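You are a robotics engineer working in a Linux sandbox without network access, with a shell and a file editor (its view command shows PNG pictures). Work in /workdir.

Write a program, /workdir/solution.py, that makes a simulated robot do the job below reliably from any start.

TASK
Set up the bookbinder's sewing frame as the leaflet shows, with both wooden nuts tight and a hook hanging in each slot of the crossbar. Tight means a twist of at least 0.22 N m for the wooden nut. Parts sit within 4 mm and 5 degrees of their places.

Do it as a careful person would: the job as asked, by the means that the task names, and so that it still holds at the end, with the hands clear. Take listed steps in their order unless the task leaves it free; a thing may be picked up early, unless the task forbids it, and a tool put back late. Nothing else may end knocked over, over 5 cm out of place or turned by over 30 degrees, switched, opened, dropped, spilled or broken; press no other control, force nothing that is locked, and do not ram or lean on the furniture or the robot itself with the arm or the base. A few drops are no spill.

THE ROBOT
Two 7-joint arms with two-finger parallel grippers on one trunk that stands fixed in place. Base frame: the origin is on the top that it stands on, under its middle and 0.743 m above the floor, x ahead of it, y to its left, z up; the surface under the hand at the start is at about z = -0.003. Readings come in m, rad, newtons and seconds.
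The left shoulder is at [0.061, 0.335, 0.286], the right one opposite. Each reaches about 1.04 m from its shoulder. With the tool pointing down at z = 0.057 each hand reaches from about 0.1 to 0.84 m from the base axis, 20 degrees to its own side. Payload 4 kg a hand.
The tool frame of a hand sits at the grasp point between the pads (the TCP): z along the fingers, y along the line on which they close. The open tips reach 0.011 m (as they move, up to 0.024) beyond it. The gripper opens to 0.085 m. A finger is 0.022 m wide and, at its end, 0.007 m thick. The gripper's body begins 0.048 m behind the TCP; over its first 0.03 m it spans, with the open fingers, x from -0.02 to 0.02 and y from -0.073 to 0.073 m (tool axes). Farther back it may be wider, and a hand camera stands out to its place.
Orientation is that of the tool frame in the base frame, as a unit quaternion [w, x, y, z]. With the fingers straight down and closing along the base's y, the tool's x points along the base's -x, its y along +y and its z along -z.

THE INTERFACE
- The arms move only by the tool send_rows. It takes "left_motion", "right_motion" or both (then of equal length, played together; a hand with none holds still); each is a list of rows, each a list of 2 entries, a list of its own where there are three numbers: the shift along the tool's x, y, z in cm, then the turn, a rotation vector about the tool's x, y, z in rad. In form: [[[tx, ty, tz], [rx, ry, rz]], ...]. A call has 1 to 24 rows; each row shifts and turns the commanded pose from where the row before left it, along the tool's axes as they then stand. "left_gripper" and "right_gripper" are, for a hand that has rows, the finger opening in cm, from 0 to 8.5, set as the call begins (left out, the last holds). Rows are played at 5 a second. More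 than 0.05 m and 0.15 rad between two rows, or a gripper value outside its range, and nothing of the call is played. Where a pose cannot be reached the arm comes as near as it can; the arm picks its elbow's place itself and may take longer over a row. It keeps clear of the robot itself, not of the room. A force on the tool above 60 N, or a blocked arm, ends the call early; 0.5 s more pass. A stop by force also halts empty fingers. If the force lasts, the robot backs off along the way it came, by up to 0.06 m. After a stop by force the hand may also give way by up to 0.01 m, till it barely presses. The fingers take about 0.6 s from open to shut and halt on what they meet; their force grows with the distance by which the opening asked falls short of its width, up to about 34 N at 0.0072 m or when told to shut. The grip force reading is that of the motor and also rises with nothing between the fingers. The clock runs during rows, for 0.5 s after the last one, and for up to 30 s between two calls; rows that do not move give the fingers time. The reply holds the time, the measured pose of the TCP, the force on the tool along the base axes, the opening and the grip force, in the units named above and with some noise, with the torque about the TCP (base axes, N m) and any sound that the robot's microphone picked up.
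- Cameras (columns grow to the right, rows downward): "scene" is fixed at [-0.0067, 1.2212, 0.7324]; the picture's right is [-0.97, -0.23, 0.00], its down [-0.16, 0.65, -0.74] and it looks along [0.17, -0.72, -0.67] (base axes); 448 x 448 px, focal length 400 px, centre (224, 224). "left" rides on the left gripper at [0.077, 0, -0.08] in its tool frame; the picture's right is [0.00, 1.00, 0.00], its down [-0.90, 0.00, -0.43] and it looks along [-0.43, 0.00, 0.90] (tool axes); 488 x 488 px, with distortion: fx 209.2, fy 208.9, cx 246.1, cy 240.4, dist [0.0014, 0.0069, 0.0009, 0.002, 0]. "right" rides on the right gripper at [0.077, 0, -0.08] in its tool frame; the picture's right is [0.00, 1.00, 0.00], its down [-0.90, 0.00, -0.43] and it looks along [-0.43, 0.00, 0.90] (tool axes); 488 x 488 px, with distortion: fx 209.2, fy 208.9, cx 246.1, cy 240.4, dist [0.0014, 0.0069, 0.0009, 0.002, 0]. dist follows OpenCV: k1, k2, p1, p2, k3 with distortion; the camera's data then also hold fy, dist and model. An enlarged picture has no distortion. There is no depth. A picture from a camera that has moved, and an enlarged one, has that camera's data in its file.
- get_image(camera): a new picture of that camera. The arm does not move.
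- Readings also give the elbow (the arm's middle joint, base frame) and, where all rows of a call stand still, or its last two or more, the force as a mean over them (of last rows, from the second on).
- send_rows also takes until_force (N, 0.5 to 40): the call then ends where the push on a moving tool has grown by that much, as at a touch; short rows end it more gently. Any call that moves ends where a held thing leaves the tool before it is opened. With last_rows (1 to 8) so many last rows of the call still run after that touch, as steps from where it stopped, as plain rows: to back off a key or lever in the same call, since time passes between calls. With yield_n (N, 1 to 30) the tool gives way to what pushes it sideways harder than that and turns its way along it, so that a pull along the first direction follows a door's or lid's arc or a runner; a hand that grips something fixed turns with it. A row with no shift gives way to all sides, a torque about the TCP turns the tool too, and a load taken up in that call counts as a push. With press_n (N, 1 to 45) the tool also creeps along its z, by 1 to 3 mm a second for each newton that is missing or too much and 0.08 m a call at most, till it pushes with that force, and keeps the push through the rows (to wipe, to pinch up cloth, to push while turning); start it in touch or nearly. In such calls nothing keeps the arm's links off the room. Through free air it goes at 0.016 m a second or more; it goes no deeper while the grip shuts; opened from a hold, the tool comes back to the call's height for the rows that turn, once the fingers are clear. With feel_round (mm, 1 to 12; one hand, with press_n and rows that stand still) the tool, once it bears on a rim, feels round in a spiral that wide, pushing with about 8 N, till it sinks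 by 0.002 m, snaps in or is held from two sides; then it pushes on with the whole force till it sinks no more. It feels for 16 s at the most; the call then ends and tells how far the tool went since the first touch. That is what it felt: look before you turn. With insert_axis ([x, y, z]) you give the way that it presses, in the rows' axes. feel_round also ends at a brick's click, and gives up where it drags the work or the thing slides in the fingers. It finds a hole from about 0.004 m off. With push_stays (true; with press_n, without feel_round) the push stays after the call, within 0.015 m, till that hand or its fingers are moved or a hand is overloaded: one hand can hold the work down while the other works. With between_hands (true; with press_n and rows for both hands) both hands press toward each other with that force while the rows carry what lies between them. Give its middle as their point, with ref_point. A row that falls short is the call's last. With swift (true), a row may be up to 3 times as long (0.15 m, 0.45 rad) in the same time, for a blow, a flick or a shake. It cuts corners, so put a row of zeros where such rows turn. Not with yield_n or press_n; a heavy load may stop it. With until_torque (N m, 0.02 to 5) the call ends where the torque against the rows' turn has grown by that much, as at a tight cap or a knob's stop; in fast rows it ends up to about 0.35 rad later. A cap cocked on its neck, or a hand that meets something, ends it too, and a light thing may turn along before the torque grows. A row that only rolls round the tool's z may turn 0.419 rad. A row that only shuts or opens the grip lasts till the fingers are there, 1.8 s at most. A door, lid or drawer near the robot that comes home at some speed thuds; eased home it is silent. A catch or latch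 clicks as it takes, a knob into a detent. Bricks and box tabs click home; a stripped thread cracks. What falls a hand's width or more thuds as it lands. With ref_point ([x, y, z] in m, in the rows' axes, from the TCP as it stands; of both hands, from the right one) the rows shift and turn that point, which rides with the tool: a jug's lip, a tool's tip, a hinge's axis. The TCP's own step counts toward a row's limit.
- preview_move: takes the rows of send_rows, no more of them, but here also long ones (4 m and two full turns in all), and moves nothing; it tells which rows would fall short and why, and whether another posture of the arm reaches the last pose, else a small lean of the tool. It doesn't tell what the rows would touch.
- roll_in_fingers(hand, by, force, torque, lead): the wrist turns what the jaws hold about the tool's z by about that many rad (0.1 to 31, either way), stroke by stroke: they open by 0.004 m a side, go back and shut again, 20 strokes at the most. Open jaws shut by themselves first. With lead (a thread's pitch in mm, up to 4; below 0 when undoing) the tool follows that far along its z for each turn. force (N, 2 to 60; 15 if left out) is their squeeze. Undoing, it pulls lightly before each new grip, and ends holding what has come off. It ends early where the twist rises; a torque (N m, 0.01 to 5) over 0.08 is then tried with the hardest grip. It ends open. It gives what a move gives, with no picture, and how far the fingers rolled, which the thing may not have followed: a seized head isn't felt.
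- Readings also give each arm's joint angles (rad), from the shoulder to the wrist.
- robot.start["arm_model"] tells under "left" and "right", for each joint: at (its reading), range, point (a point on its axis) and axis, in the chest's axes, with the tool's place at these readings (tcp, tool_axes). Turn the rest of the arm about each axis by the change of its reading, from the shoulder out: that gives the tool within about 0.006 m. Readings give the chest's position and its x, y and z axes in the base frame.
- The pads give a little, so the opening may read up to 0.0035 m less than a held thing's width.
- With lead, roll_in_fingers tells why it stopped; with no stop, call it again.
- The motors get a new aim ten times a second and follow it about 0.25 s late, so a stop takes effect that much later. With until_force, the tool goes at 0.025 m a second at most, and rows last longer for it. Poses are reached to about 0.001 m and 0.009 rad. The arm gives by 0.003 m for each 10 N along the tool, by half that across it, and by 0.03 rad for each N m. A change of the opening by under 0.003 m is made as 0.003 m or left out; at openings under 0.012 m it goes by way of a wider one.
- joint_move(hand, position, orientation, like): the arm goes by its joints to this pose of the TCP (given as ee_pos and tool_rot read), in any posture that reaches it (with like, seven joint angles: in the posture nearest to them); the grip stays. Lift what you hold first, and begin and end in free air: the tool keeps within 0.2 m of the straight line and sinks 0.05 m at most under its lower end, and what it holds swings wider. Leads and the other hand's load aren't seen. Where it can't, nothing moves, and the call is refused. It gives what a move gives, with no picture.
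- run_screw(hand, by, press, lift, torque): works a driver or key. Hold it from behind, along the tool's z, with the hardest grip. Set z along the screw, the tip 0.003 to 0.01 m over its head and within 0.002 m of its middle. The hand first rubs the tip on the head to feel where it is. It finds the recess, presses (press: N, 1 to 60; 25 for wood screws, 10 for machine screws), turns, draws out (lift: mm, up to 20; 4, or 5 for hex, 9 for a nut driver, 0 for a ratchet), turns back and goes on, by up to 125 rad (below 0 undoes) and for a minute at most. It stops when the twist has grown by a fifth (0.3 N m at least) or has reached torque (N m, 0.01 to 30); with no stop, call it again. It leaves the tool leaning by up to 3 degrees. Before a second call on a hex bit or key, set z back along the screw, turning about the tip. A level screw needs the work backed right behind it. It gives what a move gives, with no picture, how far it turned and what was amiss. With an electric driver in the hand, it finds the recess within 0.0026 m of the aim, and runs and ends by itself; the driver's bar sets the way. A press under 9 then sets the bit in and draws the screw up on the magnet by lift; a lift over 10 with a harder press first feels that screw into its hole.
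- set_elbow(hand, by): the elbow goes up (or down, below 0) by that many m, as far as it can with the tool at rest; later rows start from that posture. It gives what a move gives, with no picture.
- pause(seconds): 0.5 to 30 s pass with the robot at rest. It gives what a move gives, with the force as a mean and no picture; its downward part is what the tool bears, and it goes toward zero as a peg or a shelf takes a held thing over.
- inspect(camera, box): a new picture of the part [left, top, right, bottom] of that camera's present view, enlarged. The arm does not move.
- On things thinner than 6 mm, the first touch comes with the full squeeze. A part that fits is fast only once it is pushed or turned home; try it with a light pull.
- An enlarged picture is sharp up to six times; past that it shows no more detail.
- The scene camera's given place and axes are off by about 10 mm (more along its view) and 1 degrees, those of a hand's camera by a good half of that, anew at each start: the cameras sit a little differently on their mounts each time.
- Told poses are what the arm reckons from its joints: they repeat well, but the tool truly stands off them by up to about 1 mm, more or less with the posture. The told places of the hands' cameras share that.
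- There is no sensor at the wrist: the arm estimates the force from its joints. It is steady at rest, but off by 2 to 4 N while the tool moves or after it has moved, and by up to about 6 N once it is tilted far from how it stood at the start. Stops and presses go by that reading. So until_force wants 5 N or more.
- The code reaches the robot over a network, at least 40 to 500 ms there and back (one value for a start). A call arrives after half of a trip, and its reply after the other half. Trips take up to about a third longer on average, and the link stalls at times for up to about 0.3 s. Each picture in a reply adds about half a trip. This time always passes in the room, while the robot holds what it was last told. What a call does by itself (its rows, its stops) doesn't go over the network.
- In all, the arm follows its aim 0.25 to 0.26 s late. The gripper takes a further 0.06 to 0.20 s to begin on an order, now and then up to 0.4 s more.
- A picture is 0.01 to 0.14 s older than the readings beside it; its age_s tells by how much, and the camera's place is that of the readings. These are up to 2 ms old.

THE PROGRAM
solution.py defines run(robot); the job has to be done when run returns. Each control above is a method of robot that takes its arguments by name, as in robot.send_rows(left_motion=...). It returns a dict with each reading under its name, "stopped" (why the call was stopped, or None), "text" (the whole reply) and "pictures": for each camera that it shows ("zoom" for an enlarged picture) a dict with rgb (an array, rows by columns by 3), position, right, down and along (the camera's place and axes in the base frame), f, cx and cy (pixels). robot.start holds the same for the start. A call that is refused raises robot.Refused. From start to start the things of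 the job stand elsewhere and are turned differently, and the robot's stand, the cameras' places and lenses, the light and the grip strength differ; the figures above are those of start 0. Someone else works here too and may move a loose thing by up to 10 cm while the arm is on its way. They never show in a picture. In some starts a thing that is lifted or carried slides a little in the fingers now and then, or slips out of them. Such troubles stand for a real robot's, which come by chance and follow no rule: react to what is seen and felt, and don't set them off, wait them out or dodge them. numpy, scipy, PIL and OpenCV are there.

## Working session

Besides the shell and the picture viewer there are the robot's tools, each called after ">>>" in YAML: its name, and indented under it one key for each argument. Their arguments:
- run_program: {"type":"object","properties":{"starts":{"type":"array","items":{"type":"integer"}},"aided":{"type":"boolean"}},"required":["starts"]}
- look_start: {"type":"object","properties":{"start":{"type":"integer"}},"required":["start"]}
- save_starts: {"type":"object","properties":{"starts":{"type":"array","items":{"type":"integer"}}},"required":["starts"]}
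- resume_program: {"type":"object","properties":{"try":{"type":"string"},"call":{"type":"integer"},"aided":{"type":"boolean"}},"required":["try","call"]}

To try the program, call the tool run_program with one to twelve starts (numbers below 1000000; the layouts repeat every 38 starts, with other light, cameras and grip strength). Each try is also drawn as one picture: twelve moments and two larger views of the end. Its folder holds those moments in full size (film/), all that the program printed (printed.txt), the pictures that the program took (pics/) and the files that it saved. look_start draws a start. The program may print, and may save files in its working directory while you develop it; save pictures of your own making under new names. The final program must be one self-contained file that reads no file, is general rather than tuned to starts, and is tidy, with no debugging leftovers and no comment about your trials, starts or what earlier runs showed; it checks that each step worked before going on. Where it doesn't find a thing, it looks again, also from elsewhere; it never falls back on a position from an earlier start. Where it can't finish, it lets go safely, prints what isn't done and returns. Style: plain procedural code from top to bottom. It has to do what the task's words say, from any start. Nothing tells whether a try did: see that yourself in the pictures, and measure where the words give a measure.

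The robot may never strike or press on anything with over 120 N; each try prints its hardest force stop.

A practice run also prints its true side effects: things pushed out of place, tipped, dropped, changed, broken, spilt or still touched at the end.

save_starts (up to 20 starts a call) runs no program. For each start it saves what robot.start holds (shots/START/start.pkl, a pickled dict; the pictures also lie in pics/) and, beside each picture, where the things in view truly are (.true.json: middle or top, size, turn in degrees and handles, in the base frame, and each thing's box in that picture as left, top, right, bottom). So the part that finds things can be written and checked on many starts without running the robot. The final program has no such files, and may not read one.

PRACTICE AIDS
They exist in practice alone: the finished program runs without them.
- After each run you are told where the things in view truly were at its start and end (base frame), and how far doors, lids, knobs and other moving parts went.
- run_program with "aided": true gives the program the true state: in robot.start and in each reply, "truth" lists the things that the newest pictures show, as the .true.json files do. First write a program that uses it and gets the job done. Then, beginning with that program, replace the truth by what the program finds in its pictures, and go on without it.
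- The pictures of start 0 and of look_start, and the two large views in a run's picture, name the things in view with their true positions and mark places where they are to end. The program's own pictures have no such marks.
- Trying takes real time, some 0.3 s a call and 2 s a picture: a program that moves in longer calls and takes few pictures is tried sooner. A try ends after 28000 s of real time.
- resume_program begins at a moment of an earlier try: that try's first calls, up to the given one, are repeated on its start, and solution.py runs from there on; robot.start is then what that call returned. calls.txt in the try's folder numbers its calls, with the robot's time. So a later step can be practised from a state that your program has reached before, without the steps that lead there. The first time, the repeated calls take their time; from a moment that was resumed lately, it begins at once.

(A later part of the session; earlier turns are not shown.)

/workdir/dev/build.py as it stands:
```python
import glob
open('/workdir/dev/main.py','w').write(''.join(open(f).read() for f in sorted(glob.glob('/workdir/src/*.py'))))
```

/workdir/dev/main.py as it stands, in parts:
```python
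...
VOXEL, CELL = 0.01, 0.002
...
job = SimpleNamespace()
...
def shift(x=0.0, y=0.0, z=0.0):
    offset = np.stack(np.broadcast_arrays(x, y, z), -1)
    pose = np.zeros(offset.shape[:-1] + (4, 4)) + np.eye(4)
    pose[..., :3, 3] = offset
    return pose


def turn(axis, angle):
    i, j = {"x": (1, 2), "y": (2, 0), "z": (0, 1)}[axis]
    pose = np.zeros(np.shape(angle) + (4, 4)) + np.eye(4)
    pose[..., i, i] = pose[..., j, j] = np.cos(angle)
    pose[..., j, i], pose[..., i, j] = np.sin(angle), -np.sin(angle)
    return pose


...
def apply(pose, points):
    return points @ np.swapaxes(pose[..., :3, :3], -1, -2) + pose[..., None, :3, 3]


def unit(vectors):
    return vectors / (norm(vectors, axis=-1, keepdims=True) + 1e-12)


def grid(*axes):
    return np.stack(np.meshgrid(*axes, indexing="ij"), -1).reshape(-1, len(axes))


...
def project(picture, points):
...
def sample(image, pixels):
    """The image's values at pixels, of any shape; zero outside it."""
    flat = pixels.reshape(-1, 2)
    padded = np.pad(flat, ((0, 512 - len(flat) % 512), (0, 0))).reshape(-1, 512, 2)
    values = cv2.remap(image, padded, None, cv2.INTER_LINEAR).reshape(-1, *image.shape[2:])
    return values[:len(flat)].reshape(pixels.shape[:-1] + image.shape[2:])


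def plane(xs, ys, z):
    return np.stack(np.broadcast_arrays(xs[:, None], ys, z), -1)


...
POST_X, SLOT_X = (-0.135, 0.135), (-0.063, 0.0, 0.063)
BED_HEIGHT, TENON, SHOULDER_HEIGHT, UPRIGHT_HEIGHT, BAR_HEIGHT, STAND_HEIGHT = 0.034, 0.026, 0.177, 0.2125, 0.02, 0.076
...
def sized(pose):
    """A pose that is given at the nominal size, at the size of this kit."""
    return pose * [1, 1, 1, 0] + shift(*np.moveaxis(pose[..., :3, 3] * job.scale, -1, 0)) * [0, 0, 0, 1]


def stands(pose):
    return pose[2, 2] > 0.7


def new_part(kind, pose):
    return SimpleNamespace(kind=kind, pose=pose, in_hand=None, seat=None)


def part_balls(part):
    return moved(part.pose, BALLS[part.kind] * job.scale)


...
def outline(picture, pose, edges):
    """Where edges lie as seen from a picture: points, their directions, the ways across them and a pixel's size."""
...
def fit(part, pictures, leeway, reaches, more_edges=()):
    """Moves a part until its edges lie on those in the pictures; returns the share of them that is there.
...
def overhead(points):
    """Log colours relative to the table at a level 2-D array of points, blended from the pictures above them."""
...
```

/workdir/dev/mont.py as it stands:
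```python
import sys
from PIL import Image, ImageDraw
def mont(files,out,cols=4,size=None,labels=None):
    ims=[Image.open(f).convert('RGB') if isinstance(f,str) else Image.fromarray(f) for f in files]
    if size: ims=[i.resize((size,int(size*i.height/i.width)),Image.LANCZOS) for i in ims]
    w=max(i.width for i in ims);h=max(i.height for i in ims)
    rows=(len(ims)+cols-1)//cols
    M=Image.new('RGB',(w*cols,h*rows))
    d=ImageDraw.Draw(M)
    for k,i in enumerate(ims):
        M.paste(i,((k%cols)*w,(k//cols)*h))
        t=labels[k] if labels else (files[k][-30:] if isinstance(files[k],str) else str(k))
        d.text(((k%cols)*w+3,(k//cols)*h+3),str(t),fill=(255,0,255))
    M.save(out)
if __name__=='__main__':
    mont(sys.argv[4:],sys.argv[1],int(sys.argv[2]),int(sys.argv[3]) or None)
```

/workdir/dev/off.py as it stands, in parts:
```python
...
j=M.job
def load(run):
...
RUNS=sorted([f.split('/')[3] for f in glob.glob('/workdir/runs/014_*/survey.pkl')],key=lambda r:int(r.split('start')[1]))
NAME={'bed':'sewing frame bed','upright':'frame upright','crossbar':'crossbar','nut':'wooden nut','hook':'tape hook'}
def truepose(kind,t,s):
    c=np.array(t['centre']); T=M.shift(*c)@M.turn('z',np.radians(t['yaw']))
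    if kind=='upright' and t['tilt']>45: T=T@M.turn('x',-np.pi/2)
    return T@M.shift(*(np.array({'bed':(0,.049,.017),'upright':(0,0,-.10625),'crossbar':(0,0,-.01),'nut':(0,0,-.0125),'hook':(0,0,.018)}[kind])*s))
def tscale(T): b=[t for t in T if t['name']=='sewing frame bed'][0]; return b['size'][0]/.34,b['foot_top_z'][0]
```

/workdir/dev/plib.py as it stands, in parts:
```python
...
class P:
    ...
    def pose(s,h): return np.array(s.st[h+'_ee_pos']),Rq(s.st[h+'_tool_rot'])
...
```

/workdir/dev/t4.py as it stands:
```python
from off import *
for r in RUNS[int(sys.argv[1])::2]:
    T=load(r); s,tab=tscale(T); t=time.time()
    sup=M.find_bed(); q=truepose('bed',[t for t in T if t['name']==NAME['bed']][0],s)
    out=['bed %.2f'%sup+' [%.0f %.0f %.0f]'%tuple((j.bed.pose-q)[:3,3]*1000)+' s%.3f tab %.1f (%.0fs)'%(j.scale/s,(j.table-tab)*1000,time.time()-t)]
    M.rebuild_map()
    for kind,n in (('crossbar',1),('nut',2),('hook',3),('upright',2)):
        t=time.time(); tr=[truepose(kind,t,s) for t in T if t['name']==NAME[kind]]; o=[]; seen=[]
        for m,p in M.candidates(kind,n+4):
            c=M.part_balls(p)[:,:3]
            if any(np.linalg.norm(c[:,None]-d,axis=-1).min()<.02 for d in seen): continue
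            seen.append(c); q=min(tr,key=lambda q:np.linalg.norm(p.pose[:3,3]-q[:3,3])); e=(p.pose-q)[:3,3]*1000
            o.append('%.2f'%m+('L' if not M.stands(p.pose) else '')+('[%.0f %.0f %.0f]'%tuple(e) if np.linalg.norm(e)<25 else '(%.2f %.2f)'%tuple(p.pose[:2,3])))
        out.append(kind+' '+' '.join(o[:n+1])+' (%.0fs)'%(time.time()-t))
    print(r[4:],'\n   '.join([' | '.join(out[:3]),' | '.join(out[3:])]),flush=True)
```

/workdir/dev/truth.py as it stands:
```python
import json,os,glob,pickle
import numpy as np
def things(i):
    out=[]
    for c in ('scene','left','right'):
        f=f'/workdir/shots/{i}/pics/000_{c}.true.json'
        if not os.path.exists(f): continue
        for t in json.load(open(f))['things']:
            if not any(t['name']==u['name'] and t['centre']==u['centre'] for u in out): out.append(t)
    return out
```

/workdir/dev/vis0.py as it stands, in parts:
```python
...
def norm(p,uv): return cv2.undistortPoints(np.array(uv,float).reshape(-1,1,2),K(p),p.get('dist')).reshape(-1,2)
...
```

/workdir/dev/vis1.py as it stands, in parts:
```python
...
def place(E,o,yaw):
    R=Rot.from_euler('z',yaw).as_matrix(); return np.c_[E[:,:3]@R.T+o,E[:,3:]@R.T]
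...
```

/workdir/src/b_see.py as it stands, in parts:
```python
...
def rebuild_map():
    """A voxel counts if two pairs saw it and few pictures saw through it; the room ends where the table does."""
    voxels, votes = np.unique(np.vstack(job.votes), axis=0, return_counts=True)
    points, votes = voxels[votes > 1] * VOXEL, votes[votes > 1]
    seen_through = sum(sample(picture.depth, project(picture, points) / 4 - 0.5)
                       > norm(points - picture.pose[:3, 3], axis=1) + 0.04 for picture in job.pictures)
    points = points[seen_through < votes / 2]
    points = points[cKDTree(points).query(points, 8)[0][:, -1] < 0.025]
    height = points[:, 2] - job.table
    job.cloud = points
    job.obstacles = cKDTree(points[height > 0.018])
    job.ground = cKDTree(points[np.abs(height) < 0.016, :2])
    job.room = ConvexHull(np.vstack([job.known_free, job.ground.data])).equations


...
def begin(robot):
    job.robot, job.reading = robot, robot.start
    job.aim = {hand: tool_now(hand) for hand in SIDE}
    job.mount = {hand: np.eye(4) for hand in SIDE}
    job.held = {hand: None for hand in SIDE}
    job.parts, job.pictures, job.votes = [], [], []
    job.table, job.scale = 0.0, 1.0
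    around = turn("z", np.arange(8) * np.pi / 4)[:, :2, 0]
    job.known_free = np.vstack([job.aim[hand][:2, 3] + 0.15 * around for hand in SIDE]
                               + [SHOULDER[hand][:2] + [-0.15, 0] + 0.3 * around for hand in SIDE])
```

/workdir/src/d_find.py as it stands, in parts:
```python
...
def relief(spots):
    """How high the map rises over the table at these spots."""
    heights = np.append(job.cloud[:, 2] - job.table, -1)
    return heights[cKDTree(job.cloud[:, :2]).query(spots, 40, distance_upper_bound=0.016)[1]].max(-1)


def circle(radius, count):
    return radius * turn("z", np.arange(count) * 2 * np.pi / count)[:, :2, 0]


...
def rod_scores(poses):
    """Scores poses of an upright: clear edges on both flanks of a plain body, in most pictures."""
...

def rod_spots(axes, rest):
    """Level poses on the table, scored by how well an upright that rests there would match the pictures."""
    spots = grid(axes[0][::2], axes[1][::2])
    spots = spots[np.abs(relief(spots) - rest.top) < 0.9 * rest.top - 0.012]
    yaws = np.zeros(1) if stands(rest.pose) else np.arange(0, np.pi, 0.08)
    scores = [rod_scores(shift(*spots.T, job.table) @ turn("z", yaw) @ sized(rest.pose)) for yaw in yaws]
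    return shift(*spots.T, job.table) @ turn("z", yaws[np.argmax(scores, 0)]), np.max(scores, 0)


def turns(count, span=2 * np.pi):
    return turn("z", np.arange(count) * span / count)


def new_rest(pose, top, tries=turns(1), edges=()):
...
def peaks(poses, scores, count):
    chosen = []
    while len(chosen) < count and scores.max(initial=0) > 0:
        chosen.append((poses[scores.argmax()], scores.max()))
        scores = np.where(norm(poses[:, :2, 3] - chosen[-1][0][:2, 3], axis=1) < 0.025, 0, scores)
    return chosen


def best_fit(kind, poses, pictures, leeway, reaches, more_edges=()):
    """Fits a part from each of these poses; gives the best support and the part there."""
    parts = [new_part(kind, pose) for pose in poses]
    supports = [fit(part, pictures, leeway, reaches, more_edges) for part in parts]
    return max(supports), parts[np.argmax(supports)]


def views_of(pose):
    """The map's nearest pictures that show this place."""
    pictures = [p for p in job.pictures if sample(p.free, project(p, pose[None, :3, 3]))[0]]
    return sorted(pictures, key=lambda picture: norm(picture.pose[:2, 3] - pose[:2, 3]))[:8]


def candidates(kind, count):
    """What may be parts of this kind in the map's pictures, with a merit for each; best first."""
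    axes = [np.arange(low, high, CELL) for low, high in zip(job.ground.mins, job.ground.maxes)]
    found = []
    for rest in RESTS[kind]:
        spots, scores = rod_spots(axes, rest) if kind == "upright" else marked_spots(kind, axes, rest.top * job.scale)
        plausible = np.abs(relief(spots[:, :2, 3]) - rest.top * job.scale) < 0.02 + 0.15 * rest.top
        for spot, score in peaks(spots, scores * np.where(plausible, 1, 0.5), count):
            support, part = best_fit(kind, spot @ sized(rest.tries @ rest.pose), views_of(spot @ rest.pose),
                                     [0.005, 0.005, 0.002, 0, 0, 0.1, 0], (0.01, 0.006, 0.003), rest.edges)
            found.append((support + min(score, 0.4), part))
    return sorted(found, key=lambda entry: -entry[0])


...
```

View /tmp/m.png

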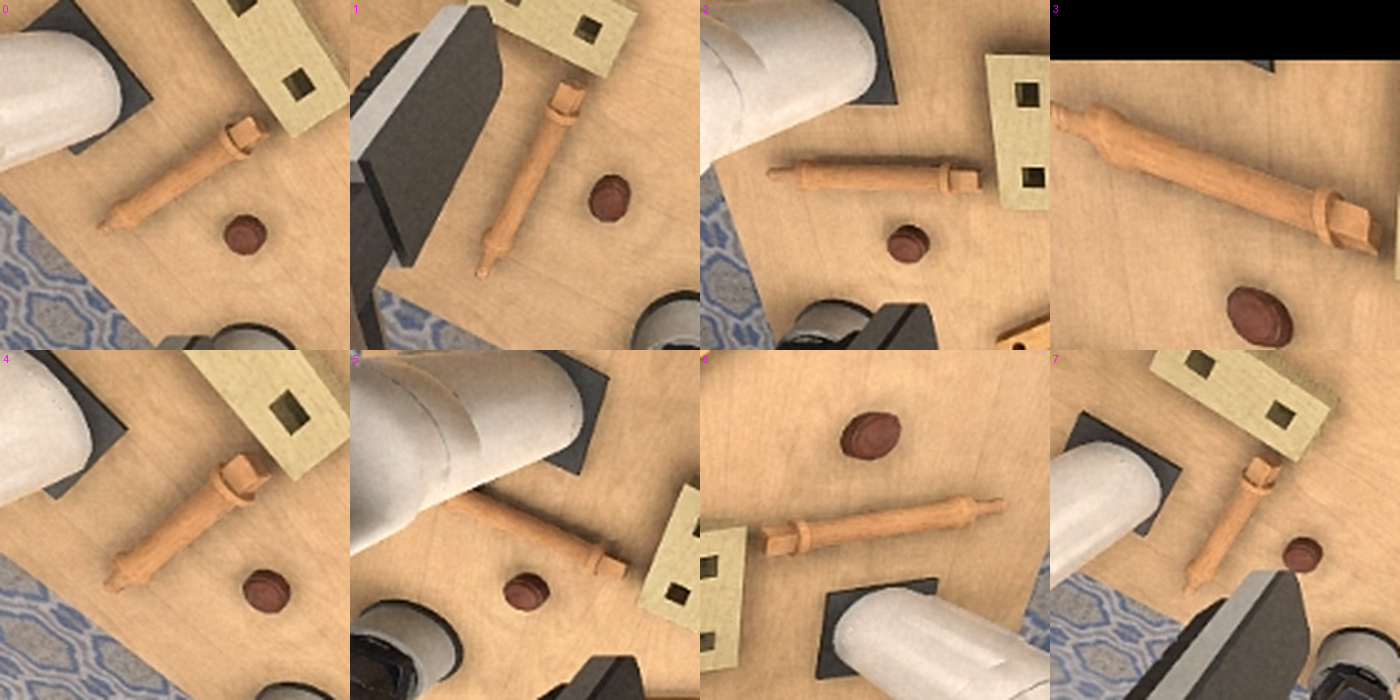

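```bash
cd /workdir; python - <<'E'
s=open('/workdir/src/d_find.py').read()
old=s[s.index('def rod_spots'):s.index('def turns(')]
new='''def rod_spots(axes, rest):
    """Level poses on the table, scored by how well an upright that rests there would match the pictures."""
    places = grid(axes[0][::2], axes[1][::2])
    places = places[np.abs(relief(places) - rest.top) < 0.9 * rest.top - 0.012]
    all_spots, scores = [], []
    for yaw in [0] if stands(rest.pose) else np.arange(0, np.pi, 0.08):
        spots = shift(*places.T, job.table) @ turn("z", yaw)
        all_spots.append(spots[table_beside(spots) > 0.6])
        scores.append(rod_scores(all_spots[-1] @ sized(rest.pose)))
    return np.vstack(all_spots), np.hstack(scores)


'''
s=s.replace(old,new)
s=s.replace('''def circle(radius, count):''','''def table_beside(spots):
    """The share of the places on both sides of these poses where the map shows bare table."""
    places = apply(spots, grid([-0.035, 0, 0.035], [-0.035, 0.035], [0]))[..., :2]
    return (job.ground.query(places, distance_upper_bound=0.012)[0] < 1).mean(-1)


def circle(radius, count):''')
old=s[s.index('        plausible ='):s.index('    return sorted(found')]
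new='''        fits_map = np.abs(relief(spots[:, :2, 3]) - rest.top * job.scale) < 0.02 + 0.15 * rest.top
        for spot, score in peaks(spots, scores * (1 + fits_map) * (1 + table_beside(spots)) / 4, count):
            support, part = best_fit(kind, spot @ sized(rest.tries @ rest.pose), views_of(spot @ rest.pose),
                                     [0.005, 0.005, 0.002, 0, 0, 0.1, 0], (0.01, 0.006, 0.003), rest.edges)
            found.append((support + min(score, 0.4), part))
'''
s=s.replace(old,new)
s+='''

def register(part):
    """From here on the part is an obstacle by its own shape, not by the map."""
    job.parts.append(part)
    job.erased.append(part_balls(part)[:, :3])
    rebuild_map()
'''
open('/workdir/src/d_find.py','w').write(s)
s=open('/workdir/src/b_see.py').read()
s=s.replace('''    height = points[:, 2] - job.table
''','''    on_part = cKDTree(np.vstack(job.erased)).query(points)[0] < 0.036
    points = points[~on_part | (points[:, 2] < job.table + 0.012)]
    height = points[:, 2] - job.table
''')
s=s.replace("job.parts, job.pictures, job.votes = [], [], []","job.parts, job.pictures, job.votes, job.erased = [], [], [], [np.zeros((0, 3))]")
open('/workdir/src/b_see.py','w').write(s)
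s=open('/workdir/dev/t4.py').read()
s=s.replace("        out.append(kind+","        if kind=='crossbar': M.register(M.candidates(kind,2)[0][1])\n        out.append(kind+")
open('/workdir/dev/t4.py','w').write(s)
E
python dev/build.py; (python dev/t4.py 0 > /tmp/o0 2>&1 &  sleep 2; python dev/t4.py 1 > /tmp/o1 2>&1; wait); cat /tmp/o0 /tmp/o1
```

```text
Still running in the background as job /tmp/bash_jobs.1000/6d7679317ae9 (pid 3378).
```

```bash
sleep 60; cat /tmp/o0 /tmp/o1
```

```text
start2 bed 1.00 [-0 -1 -1] s0.998 tab -0.4 (15s) | crossbar 1.40[0 -0 -2] 0.42(0.24 0.75) (6s) | nut 1.21[-0 -1 -1] 0.95[-1 -0 -2] 0.62(1.07 0.99) (2s)
   hook 1.20[-1 -0 -1] 1.11[-1 1 -4] 1.06[-1 0 -4] 0.62(0.08 -0.12) (5s) | upright 1.26[0 -0 1] 1.21[0 -0 -0] 1.00L(0.05 -0.21) (52s)
start4 bed 0.99 [1 -1 -1] s1.000 tab -0.3 (14s) | crossbar 1.35[1 2 1] 0.37(0.72 0.18) (6s) | nut 1.18[0 1 -1] 1.16[-0 1 -1] 0.53(0.68 0.66) (2s)
   hook 1.16[1 -1 1] 1.08[2 -0 1] 1.04[-0 0 -4] 0.72(-0.11 -0.40) (4s) | upright 1.30[-1 0 1] 1.28[-1 0 1] 1.07L(0.84 1.05) (52s)
start7 bed 1.00 [-1 -0 -0] s1.001 tab 0.4 (22s) | crossbar 1.36[-1 -1 -0] 0.66(0.56 0.91) (8s) | nut 1.20[-1 -1 -4] 1.16[-0 -1 1] 1.04(0.41 1.17) (3s)
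   hook 1.06[-0 -1 -0] 1.06[-0 1 -0] 1.05[-0 -1 2] 0.66(0.53 -0.44) (6s) | upright 1.16L(0.43 1.07) 1.11[-0 -1 -0] 1.05[1 -1 0] (109s)
start13 bed 1.00 [1 -1 -0] s0.994 tab 0.4 (14s) | crossbar 1.38[1 -0 -1] 0.53(0.50 0.54) (5s) | nut 1.18[1 -1 -2] 1.13[1 0 -2] 0.97(0.30 -1.13) (2s)
   hook 1.20[1 0 0] 1.20[0 -0 1] 1.18[1 -1 0] 0.61(0.64 0.34) (5s) | upright 1.16[-0 -0 -1] 0.98L(0.37 -1.00) 0.98L(0.25 -0.80) (75s)
start17 bed 0.99 [-0 1 -2] s0.998 tab -2.2 (15s) | crossbar 1.36[-0 -0 -1] 0.42(0.12 0.55) (6s) | nut 1.17[1 0 -2] 1.08[0 1 -3] 0.61(0.35 -1.05) (2s)
   hook 1.24[-0 0 -4] 1.23[-0 0 -2] 1.17[-1 0 -2] 0.70(0.57 -0.77) (5s) | upright 1.24[1 0 -1] 1.19[0 1 0] 0.96L(0.30 -0.77) (114s)
start26 bed 0.93 [0 -0 2] s0.996 tab 1.8 (15s) | crossbar 1.37[-1 -1 -0] 0.55(0.32 0.85) (6s) | nut 1.16[-1 -1 0] 1.14[-0 -1 1] 0.85(0.50 1.16) (2s)
   hook 1.06[-1 -0 -0] 1.05[-0 1 0] 1.03[-0 -1 1] 0.61(0.31 -0.40) (5s) | upright 1.22[-1 -1 -1] 1.15[-1 0 0] 0.97L(0.32 -0.20) (94s)
start3 bed 0.97 [-1 -1 -1] s0.996 tab -0.7 (15s) | crossbar 1.38[0 -0 -1] 0.49(-0.07 -0.03) (6s) | nut 1.22[-0 -0 -1] 1.18[-1 -1 -2] 0.67(0.11 -0.37) (2s)
   hook 1.06[0 0 -3] 1.05[1 0 -3] 1.01[0 0 -4] 0.70(0.97 0.80) (4s) | upright 1.26[-1 -1 -0] 1.24[-0 -0 -1] 0.95L(0.89 0.81) (109s)
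start5 bed 0.97 [0 0 -1] s0.999 tab -0.4 (18s) | crossbar 1.39[1 0 -2] 0.39(-0.09 0.48) (7s) | nut 1.11[1 1 -1] 0.81[1 1 -2] 0.57(1.04 1.00) (2s)
   hook 1.10[2 1 -1] 1.04[2 1 -1] 1.04[1 0 -1] 0.60(0.19 -0.33) (5s) | upright 1.29[1 0 0] 1.25[1 -0 0] 0.98L(0.04 -0.20) (84s)
start8 bed 0.97 [1 -1 -0] s0.999 tab -1.1 (13s) | crossbar 1.37[0 -1 -1] 0.55(0.42 0.94) (6s) | nut 1.13[-0 -0 -0] 1.10[2 -1 -3] 0.76(0.53 1.19) (2s)
   hook 1.21[1 0 -2] 1.17[0 -0 -3] 1.15[-0 0 -4] 0.59(0.64 0.36) (5s) | upright 1.28[1 -1 -1] 1.27[1 0 -1] 0.96L(0.31 -0.10) (67s)
start14 bed 0.99 [-0 -1 -0] s0.999 tab -0.0 (14s) | crossbar 1.38[0 -0 -1] 0.53(0.50 0.29) (5s) | nut 1.18[0 -0 -2] 1.16[1 -1 -3] 0.76(1.10 0.93) (2s)
   hook 1.22[-2 0 -2] 1.16[-2 0 -3] 1.16[-1 1 -2] 0.58(0.05 -0.15) (5s) | upright 1.27[2 -1 -1] 1.18[0 -1 -1] 0.97L(0.03 -0.23) (70s)
start24 bed 1.00 [0 0 -2] s0.997 tab -2.0 (16s) | crossbar 1.38[0 0 -3] 0.52(0.48 1.04) (6s) | nut 1.19[1 -0 -5] 1.15[0 1 -5] 0.59(0.10 0.37) (2s)
   hook 1.12[-1 -0 -0] 1.09[-1 0 -2] 1.07[-1 1 -3] 0.64(0.85 0.49) (5s) | upright 1.25[1 -0 -1] 1.03[2 0 -2] 1.00L(0.18 -0.05) (93s)
start36 bed 0.97 [-0 1 -1] s0.997 tab -1.1 (17s) | crossbar 1.34[-1 1 -1] 0.47(1.01 0.11) (6s) | nut 1.18[0 1 -0] 1.17[-1 1 -1] 0.58(0.12 -0.36) (2s)
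   hook 1.19[-0 2 -4] 1.19[0 1 -3] 1.17[1 1 -3] 0.53(0.03 -0.16) (5s) | upright 1.30[0 1 1] 1.00L(0.05 -0.21) 0.97[0 0 1] (61s)
```

```bash
cd /workdir; cat > /tmp/a.py <<'E'
import sys; sys.path.insert(0,'/workdir/dev')
from off import *
np.set_printoptions(precision=2)
ims=[]
for r in RUNS:
    T=load(r); j.scale,j.table=tscale(T); M.rebuild_map(); s=j.scale; o=[]; allp=j.pictures
    for kind,pts in (('bed',[[x,-.06,0] for x in(-.1,0,.1)]),('crossbar',[[x,0,.02] for x in(-.1,-.03,.03,.1)]),('upright',[[0,0,z] for z in(.06,.09,.12,.15)]),('nut',[[0,0,.02]]),('hook',[[0,0,.01]])):
        for t in [t for t in T if t['name']==NAME[kind]][:2 if kind=='upright' else 1]:
            P=truepose(kind,t,s); X=M.apply(P,np.array(pts)*s); cs=[]
            j.pictures=allp
            for p in M.views_of(P):
                j.pictures=[p]; ok=M.sample(p.free,M.project(p,X))>0
                c=M.overhead(X[None]); 
                if np.ndim(c): cs+=list(c[0][ok])
            c=np.median(cs,0); o.append('%s %5.2f %5.2f %5.2f'%(kind[:2],c[1],c[0]-c[1],c[1]-c[2]))
    j.pictures=allp
    print(r[9:].ljust(3),' | '.join(o))
    if r in('014_start13','014_start7'):
        ax=[np.arange(a,b,.002) for a,b in zip(j.ground.mins,j.ground.maxes)]; im=M.overhead(M.plane(*ax,j.table+.017))
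        ims.append(np.clip(np.exp(im)*150,0,255).astype(np.uint8)); ims.append(np.clip(100+(im[...,0]-im[...,1])*600,0,255).astype(np.uint8))
mont(ims,'/tmp/m.png',2,800)
E
python /tmp/a.py
```

```text
2   be  0.26  0.09 -0.00 | cr  0.04  0.16 -0.18 | up -0.19  0.16  0.13 | up -0.37  0.20  0.17 | nu -0.83  0.30 -0.08 | ho  0.28  0.05  0.25
3   be  0.01  0.12 -0.10 | cr  0.01  0.15 -0.07 | up -0.33  0.14  0.14 | up -0.29  0.12  0.12 | nu -0.84  0.28 -0.33 | ho -0.59  0.21  0.53
4   be  0.15  0.05 -0.10 | cr  0.00  0.09 -0.06 | up  0.22  0.06  0.26 | up  0.10  0.09  0.29 | nu -0.67  0.22 -0.22 | ho  0.31  0.02  0.29
5   be  0.24 -0.08  0.06 | cr  0.04  0.00  0.03 | up  0.01  0.02  0.24 | up  0.00  0.02  0.27 | nu -0.56  0.17 -0.12 | ho  0.17 -0.06  0.52
7   be  0.18  0.09 -0.01 | cr  0.03  0.08 -0.02 | up  0.32  0.03  0.02 | up -0.02  0.10  0.04 | nu -0.69  0.30 -0.01 | ho  0.29  0.08  0.29
8   be  0.31 -0.00  0.12 | cr  0.05  0.05  0.06 | up  0.16  0.07  0.07 | up -0.15  0.13  0.09 | nu -0.81  0.20  0.15 | ho  0.05  0.07  0.43
13  be  0.26 -0.09  0.12 | cr  0.10  0.04  0.13 | up -0.11  0.11  0.08 | up -0.13  0.11  0.08 | nu -0.67  0.20 -0.10 | ho -0.01  0.02  0.51
14  be  0.05  0.01  0.14 | cr  0.08  0.05  0.13 | up -0.10  0.06  0.22 | up  0.05  0.02  0.19 | nu -0.63  0.17  0.03 | ho  0.27 -0.10  0.52
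17  be  0.08  0.06  0.02 | cr  0.10  0.05 -0.02 | up  0.14 -0.02  0.00 | up  0.13  0.02  0.04 | nu -0.63  0.25 -0.03 | ho -0.09  0.19  0.40
24  be  0.28  0.01  0.12 | cr  0.10  0.06  0.15 | up -0.09  0.08  0.22 | up -0.21  0.14  0.26 | nu -0.78  0.21  0.20 | ho  0.08  0.08  0.38
26  be -0.04  0.04  0.01 | cr  0.03 -0.01  0.04 | up -0.19  0.03  0.07 | up -0.33  0.06  0.06 | nu -0.84  0.26 -0.23 | ho  0.03  0.00  0.23
36  be -0.02  0.09  0.09 | cr -0.15  0.15 -0.05 | up -0.10  0.12  0.07 | up -0.29  0.15  0.08 | nu -0.99  0.30 -0.17 | ho -0.29  0.17  0.45
```

View /tmp/m.png

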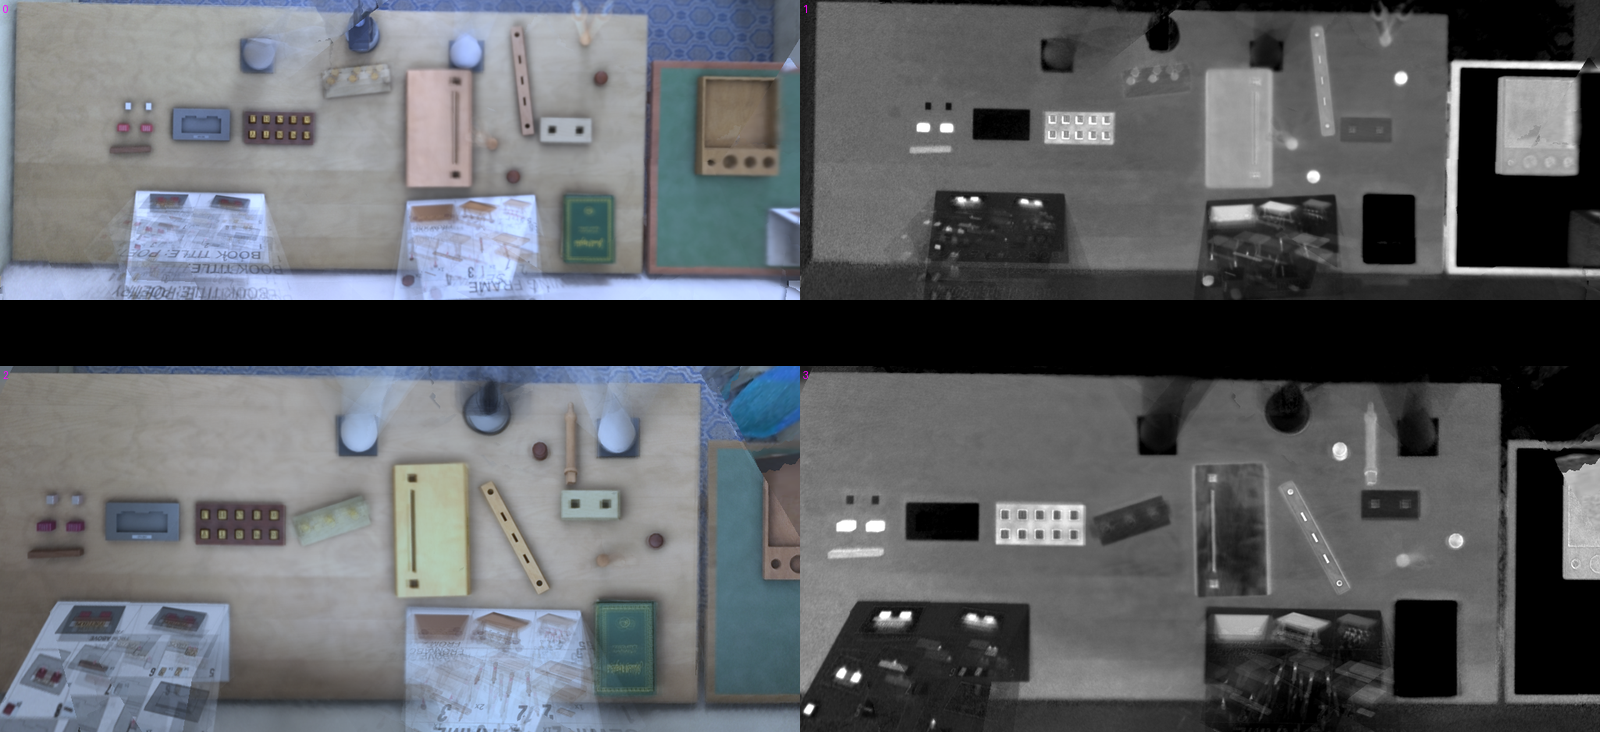

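```bash
cd /workdir; cat > src/d_find.py <<'E'


# ---------------------------------------------------------------- finding a part

def overhead(points):
    """Log colours relative to the table at a level 2-D array of points, blended from the pictures above them."""
    ground = np.c_[job.ground.data, np.full(job.ground.n, job.table)]
    total, weights = np.zeros(points.shape), 1e-9
    for picture in job.pictures:
        pixels = project(picture, ground[norm(ground[:, :2] - picture.pose[:2, 3], axis=1) < 0.45])
        table = sample(picture.log, pixels)[sample(picture.free, pixels) > 0]
        if len(table):
            pixels = project(picture, points)
            weight = (sample(picture.free, pixels) * unit(picture.pose[:3, 3] - points)[..., 2] ** 12)[..., None]
            total, weights = total + (sample(picture.log, pixels) - np.median(table, 0)) * weight, weights + weight
    return (total / weights).astype(np.float32)


def new_chart(height):
    """The table from above: its colours at this height, how high things rise, and where it is bare."""
    corner = job.ground.mins
    points = plane(*(np.arange(low, high, CELL) for low, high in zip(corner, job.ground.maxes)), job.table + height)
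    colours, relief = overhead(points), np.full(points.shape[:2], -1, np.float32)
    cells = np.clip((job.cloud[:, :2] - corner) / CELL, 0, np.array(relief.shape) - 1).astype(int)
    np.maximum.at(relief, tuple(cells.T), job.cloud[:, 2] - job.table)
    bare = ((job.ground.query(points[..., :2], distance_upper_bound=0.012)[0] < 1)
            & (np.ptp(cv2.blur(colours, (5, 5)), axis=-1) < 0.2) & (np.abs(colours[..., 1]) < 0.5))
    return SimpleNamespace(corner=corner, colours=colours, relief=cv2.dilate(relief, np.ones((13, 13))), bare=np.float32(bare))


def look_up(chart, image, spots, places):
    """What an image of the chart shows at places that are given relative to level poses."""
    points = apply(spots, np.pad(places * job.scale, ((0, 0), (0, 1))))[..., :2]
    return sample(image, np.float32((points - chart.corner) / CELL)[..., ::-1])


def circle(radius, count):
    return radius * turn("z", np.arange(count) * 2 * np.pi / count)[:, :2, 0]


# Weights of red, green and blue; places seen from above that are dark in that mix; places that are light.
MARKS = {
    "bed": ([0.4, 0.4, 0.2], grid([-0.135, -0.085, -0.04, 0, 0.04, 0.085, 0.135], [0]),
            np.vstack([grid([-0.135, -0.08, 0, 0.08, 0.135], [-0.02, 0.02]), grid([-0.156, -0.115, 0.115, 0.156], [0])])),
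    "crossbar": ([0.4, 0.4, 0.2], grid(POST_X + SLOT_X, [0]),
                 np.vstack([grid(SLOT_X, [-0.01, 0.01]), grid([-0.1, -0.032, 0.032, 0.1], [0])])),
    "nut": ([-0.6, 1.4, 0], np.vstack([[0, 0], circle(0.013, 8)]), circle(0.031, 16)),
    "hook": ([-0.5, -0.5, 1], np.vstack([[0, 0], circle(0.005, 4)]), circle(0.018, 10)),
}
BESIDE = grid([-0.035, 0, 0.035], [-0.035, 0.035])


def marked_spots(chart, kind):
    """Level poses on the table, scored by how well the part's dark and light marks show there."""
    mix, dark, light = MARKS[kind]
    image = chart.colours @ np.float32(mix)
    smooth = cv2.GaussianBlur(image, (0, 0), 5 if kind == "nut" else 2.5)
    pits = np.argwhere((smooth == cv2.erode(smooth, np.ones((5, 5)))) & (smooth < cv2.blur(image, (31, 31)) - 0.06))
    seeds = shift(*(chart.corner + CELL * (pits[:, None] + grid([-1, 0, 1], [-1, 0, 1])).reshape(-1, 2)).T, job.table)
    variants = turns(1 if kind in ("nut", "hook") else 520) @ shift(-dark[0, 0] * job.scale)
    scores = [np.sort(look_up(chart, image, seeds @ variant, light), 1)[:, len(light) // 8]
              - look_up(chart, image, seeds @ variant, dark).max(1) for variant in variants]
    return seeds @ variants[np.argmax(scores, 0)], np.max(scores, 0)


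def rod_spots(chart, rest):
    """Level poses on the table, scored for an upright there: clear edges on both flanks of a plain body."""
    cells = 2 * np.argwhere(np.abs(chart.relief[::2, ::2] - rest.top) < 0.9 * rest.top - 0.012)
    spots = shift(*(chart.corner + CELL * cells).T, job.table)
    if not stands(rest.pose):
        spots = np.vstack([turned[(look_up(chart, chart.bare, turned, BESIDE * [2, 1]).mean(1) > 0.6)
                                  & (look_up(chart, chart.relief, turned, grid([-0.06, 0.06], [0])).min(1) > 0.015)]
                           for turned in (spots @ yaw for yaw in turns(40, np.pi))])
    poses = spots @ sized(rest.pose)
    edges = np.array([[0, 0, z, 0, 0, 1, 0] for z in np.linspace(0.05, 0.155, 6)])
    total, count = np.zeros(len(poses)), np.zeros(len(poses))
    for picture in job.pictures:
        seen = (sample(picture.free, project(picture, apply(poses, edges[[0, -1], :3]))) > 0).all(1)
        centres, _, across, pixel = outline(picture, poses[seen], edges)
        offsets = 0.012 * job.scale * np.array([-1, -1, -0.3, 0.3, 1, 1]) + pixel * [-1.3, 1.3, 0, 0, -1.3, 1.3]
        colours = sample(picture.log, project(picture, centres[:, :, None] + across[:, :, None] * offsets[..., None]))
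        left, right = (np.sort(norm(colours[:, :, k] - colours[:, :, k + 1], axis=-1), 1)[:, 1:4].mean(1) for k in (0, 4))
        mottle = norm(np.diff(colours[:, :, 2:4].mean(2), 2, axis=1), axis=-1).mean(1)
        total[seen] += np.sqrt(np.minimum(left, 0.3) * np.minimum(right, 0.3)) - 0.5 * mottle
        count += seen
    return spots, 3 * total / (count + 2)


def turns(count, span=2 * np.pi):
    return turn("z", np.arange(count) * span / count)


def new_rest(pose, top, tries=turns(1), edges=()):
    """A way to rest: the pose over a spot on the table, the height, what the spot leaves open, more edges."""
    return SimpleNamespace(pose=pose, top=top, tries=tries, edges=edges)


LYING = turn("y", np.pi / 2)
RESTS = {
    "bed": [new_rest(shift(z=BED_HEIGHT), BED_HEIGHT, turns(2))],
    "crossbar": [new_rest(shift(), BAR_HEIGHT)],
    "upright": [new_rest(shift(), UPRIGHT_HEIGHT),
                new_rest(shift(-0.1, 0, 0.0165) @ LYING, 0.03,
                         (turns(2)[:, None] @ shift(np.arange(-0.02, 0.025, 0.01))).reshape(-1, 4, 4))],
    "nut": [new_rest(shift(), 0.022)],
    "hook": [new_rest(shift(z=STAND_HEIGHT), STAND_HEIGHT + 0.013, turns(8, np.pi), ["rail"])],
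}


def peaks(poses, scores, count):
    chosen = []
    while len(chosen) < count and scores.max(initial=0) > 0:
        chosen.append((poses[scores.argmax()], scores.max()))
        scores = np.where(norm(poses[:, :2, 3] - chosen[-1][0][:2, 3], axis=1) < 0.025, 0, scores)
    return chosen


def best_fit(part, poses, pictures, leeway, reaches, more_edges=()):
    """Fits a part from each of these poses, keeps the best fit and returns its support."""
    results = []
    for part.pose in poses:
        results.append((fit(part, pictures, leeway, reaches, more_edges), part.pose))
    support, part.pose = max(results, key=lambda result: result[0])
    return support


def views_of(pose):
    """The map's nearest pictures that show this place."""
    pictures = [p for p in job.pictures if sample(p.free, project(p, pose[None, :3, 3]))[0]]
    return sorted(pictures, key=lambda picture: norm(picture.pose[:2, 3] - pose[:2, 3]))[:8]


def candidates(kind, count):
    """What may be parts of this kind in the map's pictures, with a merit for each; best first."""
    found = []
    for rest in RESTS[kind]:
        chart = new_chart(rest.top * job.scale if rest.top < 0.1 else 0)
        spots, scores = rod_spots(chart, rest) if kind == "upright" else marked_spots(chart, kind)
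        rise = look_up(chart, chart.relief, spots, np.zeros((1, 2)))[:, 0]
        likely = 1 + (np.abs(rise - rest.top * job.scale) < 0.02 + 0.15 * rest.top)
        if kind in ("nut", "upright"):
            likely = likely * (0.25 + 0.75 * look_up(chart, chart.bare, spots, BESIDE).mean(1))
        for spot, score in peaks(spots, scores * likely / 2, count):
            part = new_part(kind, spot @ sized(rest.pose))
            support = best_fit(part, spot @ sized(rest.tries @ rest.pose), views_of(part.pose),
                               [0.005, 0.005, 0.002, 0, 0, 0.1, 0], (0.01, 0.006, 0.003), rest.edges)
            found.append((support + min(score, 0.4), part))
    return sorted(found, key=lambda entry: -entry[0])


def find_bed():
    """Finds the bed, and with it the size of the kit and the height of the table."""
    found = []
    for size in np.arange(0.92, 1.09, 0.04):
        job.scale = size
        for _, bed in candidates("bed", 2):
            job.scale = size
            support = fit(bed, views_of(bed.pose), [0.005, 0.005, 0.005, 0, 0, 0.03, 0.03], (0.008, 0.004, 0.003))
            found.append((support, job.scale, bed))
    support, job.scale, job.bed = max(found, key=lambda entry: entry[0])
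    job.table = job.bed.pose[2, 3] - BED_HEIGHT * job.scale
    return support


def register(part):
    """From here on the part is an obstacle by its own shape, not by the map."""
    job.parts.append(part)
    job.erased.append(part_balls(part)[:, :3])
    rebuild_map()
E
python dev/build.py; (timeout 560 python dev/t4.py 0 > /tmp/o0 2>&1 &  sleep 2; timeout 560 python dev/t4.py 1 > /tmp/o1 2>&1; wait); cat /tmp/o0 /tmp/o1
```

```text
start2 bed 1.00 [-0 -1 -1] s0.998 tab -0.4 (23s) | crossbar 1.40[0 -0 -2] 0.43(0.24 0.75) (8s) | nut 1.21[-0 -1 -1] 0.94[-1 -0 -2] 0.58(1.07 0.99) (2s)
   hook 1.23[-1 -0 -1] 1.15[-1 1 -4] 1.09[-1 0 -4] 0.62(0.08 -0.12) (6s) | upright 1.26[0 -0 1] 1.21[0 -0 -0] 0.97L(0.05 -0.21) (26s)
start4 bed 0.99 [1 -1 -1] s1.000 tab -0.3 (20s) | crossbar 1.35[1 2 1] 0.39(0.72 0.18) (8s) | nut 1.16[-0 1 -1] 1.15[0 1 -1] 0.59(0.12 -0.37) (2s)
   hook 1.16[1 -1 1] 1.08[2 -0 1] 1.04[-0 0 -4] 0.79(-0.11 -0.40) (5s) | upright 1.30[-1 0 1] 1.28[-1 0 1] 0.95L(0.05 -0.23) (25s)
start7 bed 1.00 [-1 -0 -0] s1.001 tab 0.4 (26s) | crossbar 1.36[-1 -1 -0] 0.65(0.56 0.91) (9s) | nut 1.20[-1 -1 -4] 1.16[-0 -1 1] 0.86(0.41 1.17) (3s)
   hook 1.15[-0 1 -0] 1.11[-0 -1 2] 1.08[-0 -1 -0] 0.68(0.55 0.71) (7s) | upright 1.11[-0 -1 -0] 1.06[1 -1 0] 0.82L(0.37 -0.62) (43s)
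start13 bed 1.00 [1 -1 -0] s0.994 tab 0.4 (21s) | crossbar 1.38[1 -0 -1] 0.50(0.50 0.54) (7s) | nut 1.18[1 -1 -2] 1.13[1 0 -2] 0.97(0.30 -1.13) (2s)
   hook 1.20[1 0 0] 1.20[0 -0 1] 1.18[1 -1 0] 0.67(0.64 0.34) (5s) | upright 1.16[-0 -0 -1] 1.04L[0 -1 -3] 0.97L(0.26 -0.50) (40s)
start17 bed 0.99 [-0 1 -2] s0.998 tab -2.2 (20s) | crossbar 1.36[-0 -0 -1] 0.43(0.12 0.55) (8s) | nut 1.17[1 0 -2] 1.08[0 1 -3] 0.59(0.35 -1.05) (2s)
   hook 1.24[-0 0 -4] 1.23[-0 0 -2] 1.17[-1 0 -2] 0.72(0.57 -0.77) (6s) | upright 1.24[1 0 -1] 1.19[0 1 0] 0.93L(0.30 -0.76) (48s)
start26 bed 0.93 [0 -0 2] s0.996 tab 1.8 (21s) | crossbar 1.37[-1 -1 -0] 0.54(0.32 0.85) (7s) | nut 1.16[-1 -1 0] 1.14[-0 -1 1] 0.73(0.50 1.16) (2s)
   hook 1.09[-1 -0 -0] 1.07[-0 1 0] 1.03[-0 -1 1] 0.68(0.54 -0.46) (5s) | upright 1.22[-1 -1 -1] 1.15[-1 0 0] 0.92L(0.56 0.14) (37s)bash:  3566 Killed                     timeout 560 python dev/t4.py 1 > /tmp/o1 2>&1
```

```bash
cd /workdir; free -m; cat /sys/fs/cgroup/memory.max /sys/fs/cgroup/memory.events 2>/dev/null; cat /tmp/o1; cat > /tmp/a.py <<'E'
import sys,resource; sys.path.insert(0,'/workdir/dev')
from off import *
mem=lambda: resource.getrusage(resource.RUSAGE_SELF).ru_maxrss//1024
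T=load('014_start3'); j.scale,j.table=tscale(T); M.rebuild_map(); print('loaded',mem())
c=M.new_chart(.03); print('chart',mem(),c.bare.shape,c.bare.mean())
for rest in M.RESTS['upright']:
    t=time.time(); sp,sc=M.rod_spots(c,rest); print(len(sp),mem(),time.time()-t)
E
python /tmp/a.py
```

```text
               total        used        free      shared  buff/cache   available
Mem:            3984         256        3815          13          74        3728
Swap:              0           0           0
loaded 231
chart 319 (675, 815) 0.32192138
21338 325 0.957740068435669Traceback (most recent call last):
  File "/tmp/a.py", line 7, in <module>
    t=time.time(); sp,sc=M.rod_spots(c,rest); print(len(sp),mem(),time.time()-t)
                         ~~~~~~~~~~~^^^^^^^^
  File "/workdir/dev/main.py", line 709, in rod_spots
    colours = sample(picture.log, project(picture, centres[:, :, None] + across[:, :, None] * offsets[..., None]))
  File "/workdir/dev/main.py", line 311, in sample
    values = cv2.remap(image, padded, None, cv2.INTER_LINEAR).reshape(-1, *image.shape[2:])
             ~~~~~~~~~^^^^^^^^^^^^^^^^^^^^^^^^^^^^^^^^^^^^^^^
cv2.error: OpenCV(4.12.0) /io/opencv/modules/imgproc/src/imgwarp.cpp:1713: error: (-215:Assertion failed) dst.cols < SHRT_MAX && dst.rows < SHRT_MAX && src.cols < SHRT_MAX && src.rows < SHRT_MAX in function 'remap'
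```

```bash
cd /workdir; python - <<'E'
s=open('/workdir/src/d_find.py').read()
old=s[s.index('def rod_spots'):s.index('def turns(')]
new='''def places_as_high(chart, low, high):
    cells = 2 * np.argwhere((chart.relief[::2, ::2] > low) & (chart.relief[::2, ::2] < high))
    return shift(*(chart.corner + CELL * cells).T, job.table)


def standing_spots(chart, kind):
    """Level poses on the table, scored for a standing upright: clear edges on both flanks of a plain body."""
    spots = places_as_high(chart, 0.03, 0.4)
    edges = np.array([[0, 0, z, 0, 0, 1, 0] for z in np.linspace(0.05, 0.155, 6)])
    total, count = np.zeros(len(spots)), np.zeros(len(spots))
    for picture in job.pictures:
        seen = (sample(picture.free, project(picture, apply(spots, edges[[0, -1], :3]))) > 0).all(1)
        centres, _, across, pixel = outline(picture, spots[seen], edges)
        offsets = 0.012 * job.scale * np.array([-1, -1, -0.3, 0.3, 1, 1]) + pixel * [-1.3, 1.3, 0, 0, -1.3, 1.3]
        colours = sample(picture.log, project(picture, centres[:, :, None] + across[:, :, None] * offsets[..., None]))
        left, right = (np.sort(norm(colours[:, :, k] - colours[:, :, k + 1], axis=-1), 1)[:, 1:4].mean(1) for k in (0, 4))
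        mottle = norm(np.diff(colours[:, :, 2:4].mean(2), 2, axis=1), axis=-1).mean(1)
        total[seen] += np.sqrt(np.minimum(left, 0.3) * np.minimum(right, 0.3)) - 0.5 * mottle
        count += seen
    return spots, 3 * total / (count + 2)


def lying_spots(chart, kind):
    """Level poses on the table, scored for a lying upright: edges along its body and its pin, and none beyond."""
    spots, variants = places_as_high(chart, 0.018, 0.05), turns(90)
    edge = np.minimum(norm(cv2.morphologyEx(chart.colours, cv2.MORPH_GRADIENT, np.ones((3, 3))), axis=-1), 0.4)
    flanks = np.vstack([grid(np.linspace(-0.055, 0.055, 5), [-0.012, 0.012]), grid([0.097], [-0.007, 0.007])])
    plain = np.vstack([grid([-0.04, 0, 0.04], [0]), grid([-0.125, 0.135], [-0.012, 0.012])])
    scores = [np.sort(look_up(chart, edge, spots @ variant, flanks), 1)[:, :6].mean(1)
              - np.median(look_up(chart, edge, spots @ variant, plain), 1) for variant in variants]
    return spots @ variants[np.argmax(scores, 0)], 2 * np.max(scores, 0)


'''
s=s.replace(old,new)
old=s[s.index('def new_rest'):s.index('def peaks')]
new='''def new_rest(search, pose, top, tries=turns(1), edges=()):
    """A way to rest: how to search, the pose over a spot, the height, what the spot leaves open, more edges."""
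    return SimpleNamespace(search=search, pose=pose, top=top, tries=tries, edges=edges)


LYING = turn("y", np.pi / 2)
RESTS = {
    "bed": [new_rest(marked_spots, shift(z=BED_HEIGHT), BED_HEIGHT, turns(2))],
    "crossbar": [new_rest(marked_spots, shift(), BAR_HEIGHT)],
    "upright": [new_rest(standing_spots, shift(), UPRIGHT_HEIGHT),
                new_rest(lying_spots, shift(-0.1, 0, 0.0165) @ LYING, 0.02, shift(np.array([-0.012, 0, 0.012])))],
    "nut": [new_rest(marked_spots, shift(), 0.022)],
    "hook": [new_rest(marked_spots, shift(z=STAND_HEIGHT), STAND_HEIGHT + 0.013, turns(8, np.pi), ["rail"])],
}


'''
s=s.replace(old,new)
s=s.replace('rod_spots(chart, rest) if kind == "upright" else marked_spots(chart, kind)','rest.search(chart, kind)')
s=s.replace("< 0.02 + 0.15 * rest.top)","< 0.025 + 0.12 * rest.top)")
s=s.replace("    for size in np.arange(0.92, 1.09, 0.04):","    for size in (0.93, 0.975, 1.025, 1.07):")
open('/workdir/src/d_find.py','w').write(s)
s=open('/workdir/dev/t4.py').read()
s=s.replace("sup=M.find_bed();","sup=M.find_bed() if len(sys.argv)>2 else (setattr(j,'scale',s),setattr(j,'table',tab),setattr(j,'bed',M.new_part('bed',np.eye(4))),0)[-1];")
s=s.replace("out.append(kind+' '+' '.join(o[:n+1])","out.append(kind+' '+' '.join(o[:n+2])")
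open('/workdir/dev/t4.py','w').write(s)
E
python dev/build.py; (timeout 560 python dev/t4.py 0 > /tmp/o0 2>&1 &  sleep 2; timeout 560 python dev/t4.py 1 > /tmp/o1 2>&1; wait); cat /tmp/o0 /tmp/o1 | sed 's/bed.*| nut/nut/; s/hook.*| upright/upright/' | paste - -
```

```text
start2 nut 1.21[-0 -1 -1] 0.92[-1 -0 -2] 0.57(1.07 0.99) 0.45(0.10 0.37) (2s)	   upright 1.26[0 -0 0] 1.21[0 -0 -1] 0.95L(0.21 -0.01) 0.73L(0.22 0.10) (8s)
start4 nut 1.16[0 1 -1] 1.16[-0 1 -1] 0.59(0.12 -0.37) 0.51(0.68 0.66) (2s)	   upright 1.30[-1 0 1] 1.28[-1 0 2] 0.88L(0.22 -0.01) 0.86L(0.06 -0.49) (7s)
start7 nut 1.19[-1 -1 -4] 1.15[-0 -1 0] 0.85(0.41 1.17) 0.82(0.30 -0.77) (3s)	   upright 1.11[-0 -1 -0] 1.06[1 -1 0] 0.91L(0.27 -0.13) 0.82L(0.33 -0.41) (12s)
start13 nut 1.16[1 -1 -2] 1.14[1 0 -2] 0.95(0.30 -1.13) 0.92(0.30 -1.06) (2s)	   upright 1.16[0 0 -2] 0.86L(0.33 -0.77) 0.85L(0.27 0.16) 0.84L(0.38 -1.23) (9s)
start17 nut 1.17[1 0 -2] 1.08[0 1 -3] 0.62(0.35 -1.05) 0.56(0.11 0.37) (2s)	   upright 1.24[1 0 -1] 1.16[0 1 -0] 0.86L(0.38 -0.76) 0.82L(0.55 0.48) (9s)
start26 nut 1.16[-1 -1 -0] 1.14[-0 -1 0] 0.72(0.50 1.09) 0.72(0.50 1.16) (2s)	   upright 1.23[-1 -1 -2] 1.15[-1 0 -0] 0.92L(0.36 -0.22) 0.90L(0.27 -0.44) (9s)
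start3 nut 1.22[-0 -0 -1] 1.19[-1 -1 -2] 0.63(0.50 0.70) 0.53(0.10 0.37) (2s)	   upright 1.25[-1 -1 -1] 1.25[-0 -0 -1] 0.91L(0.59 0.57) 0.88L(0.08 -0.17) (8s)
start5 nut 1.11[1 1 -1] 0.81[1 1 -2] 0.49(1.06 1.00) 0.45(0.62 0.60) (2s)	   upright 1.29[1 0 -0] 1.25[1 -0 -0] 0.99L(0.04 -0.20) 0.87L(0.71 0.69) (9s)
start8 nut 1.13[-0 -0 0] 1.10[2 -1 -3] 0.66(0.53 1.19) 0.45(0.36 0.74) (2s)	   upright 1.28[1 -1 -1] 1.25[1 0 -1] 0.92L(0.32 -0.36) 0.88L(0.44 0.96) (8s)
start14 nut 1.18[0 -0 -2] 1.16[1 -1 -3] 0.72(1.10 0.93) 0.49(0.69 0.65) (2s)	   upright 1.27[2 -2 -1] 1.14[0 -1 -1] 0.96L(0.05 -0.20) 0.89L(0.34 0.69) (9s)
start24 nut 1.19[1 -0 -5] 1.15[0 1 -5] 0.57(0.10 0.37) 0.54(0.39 -0.00) (2s)	   upright 1.26[1 -0 -2] 1.01[2 0 -2] 0.97L(0.03 -0.24) 0.84L(-0.01 -0.17) (9s)
start36 nut 1.17[-1 1 -1] 1.13[0 1 -0] 0.57(0.67 0.63) 0.55(0.12 -0.36) (2s)	   upright 1.27[0 1 1] 0.96[0 0 0] 0.92L(0.05 -0.21) 0.89L(-0.04 -0.19) (9s)
```

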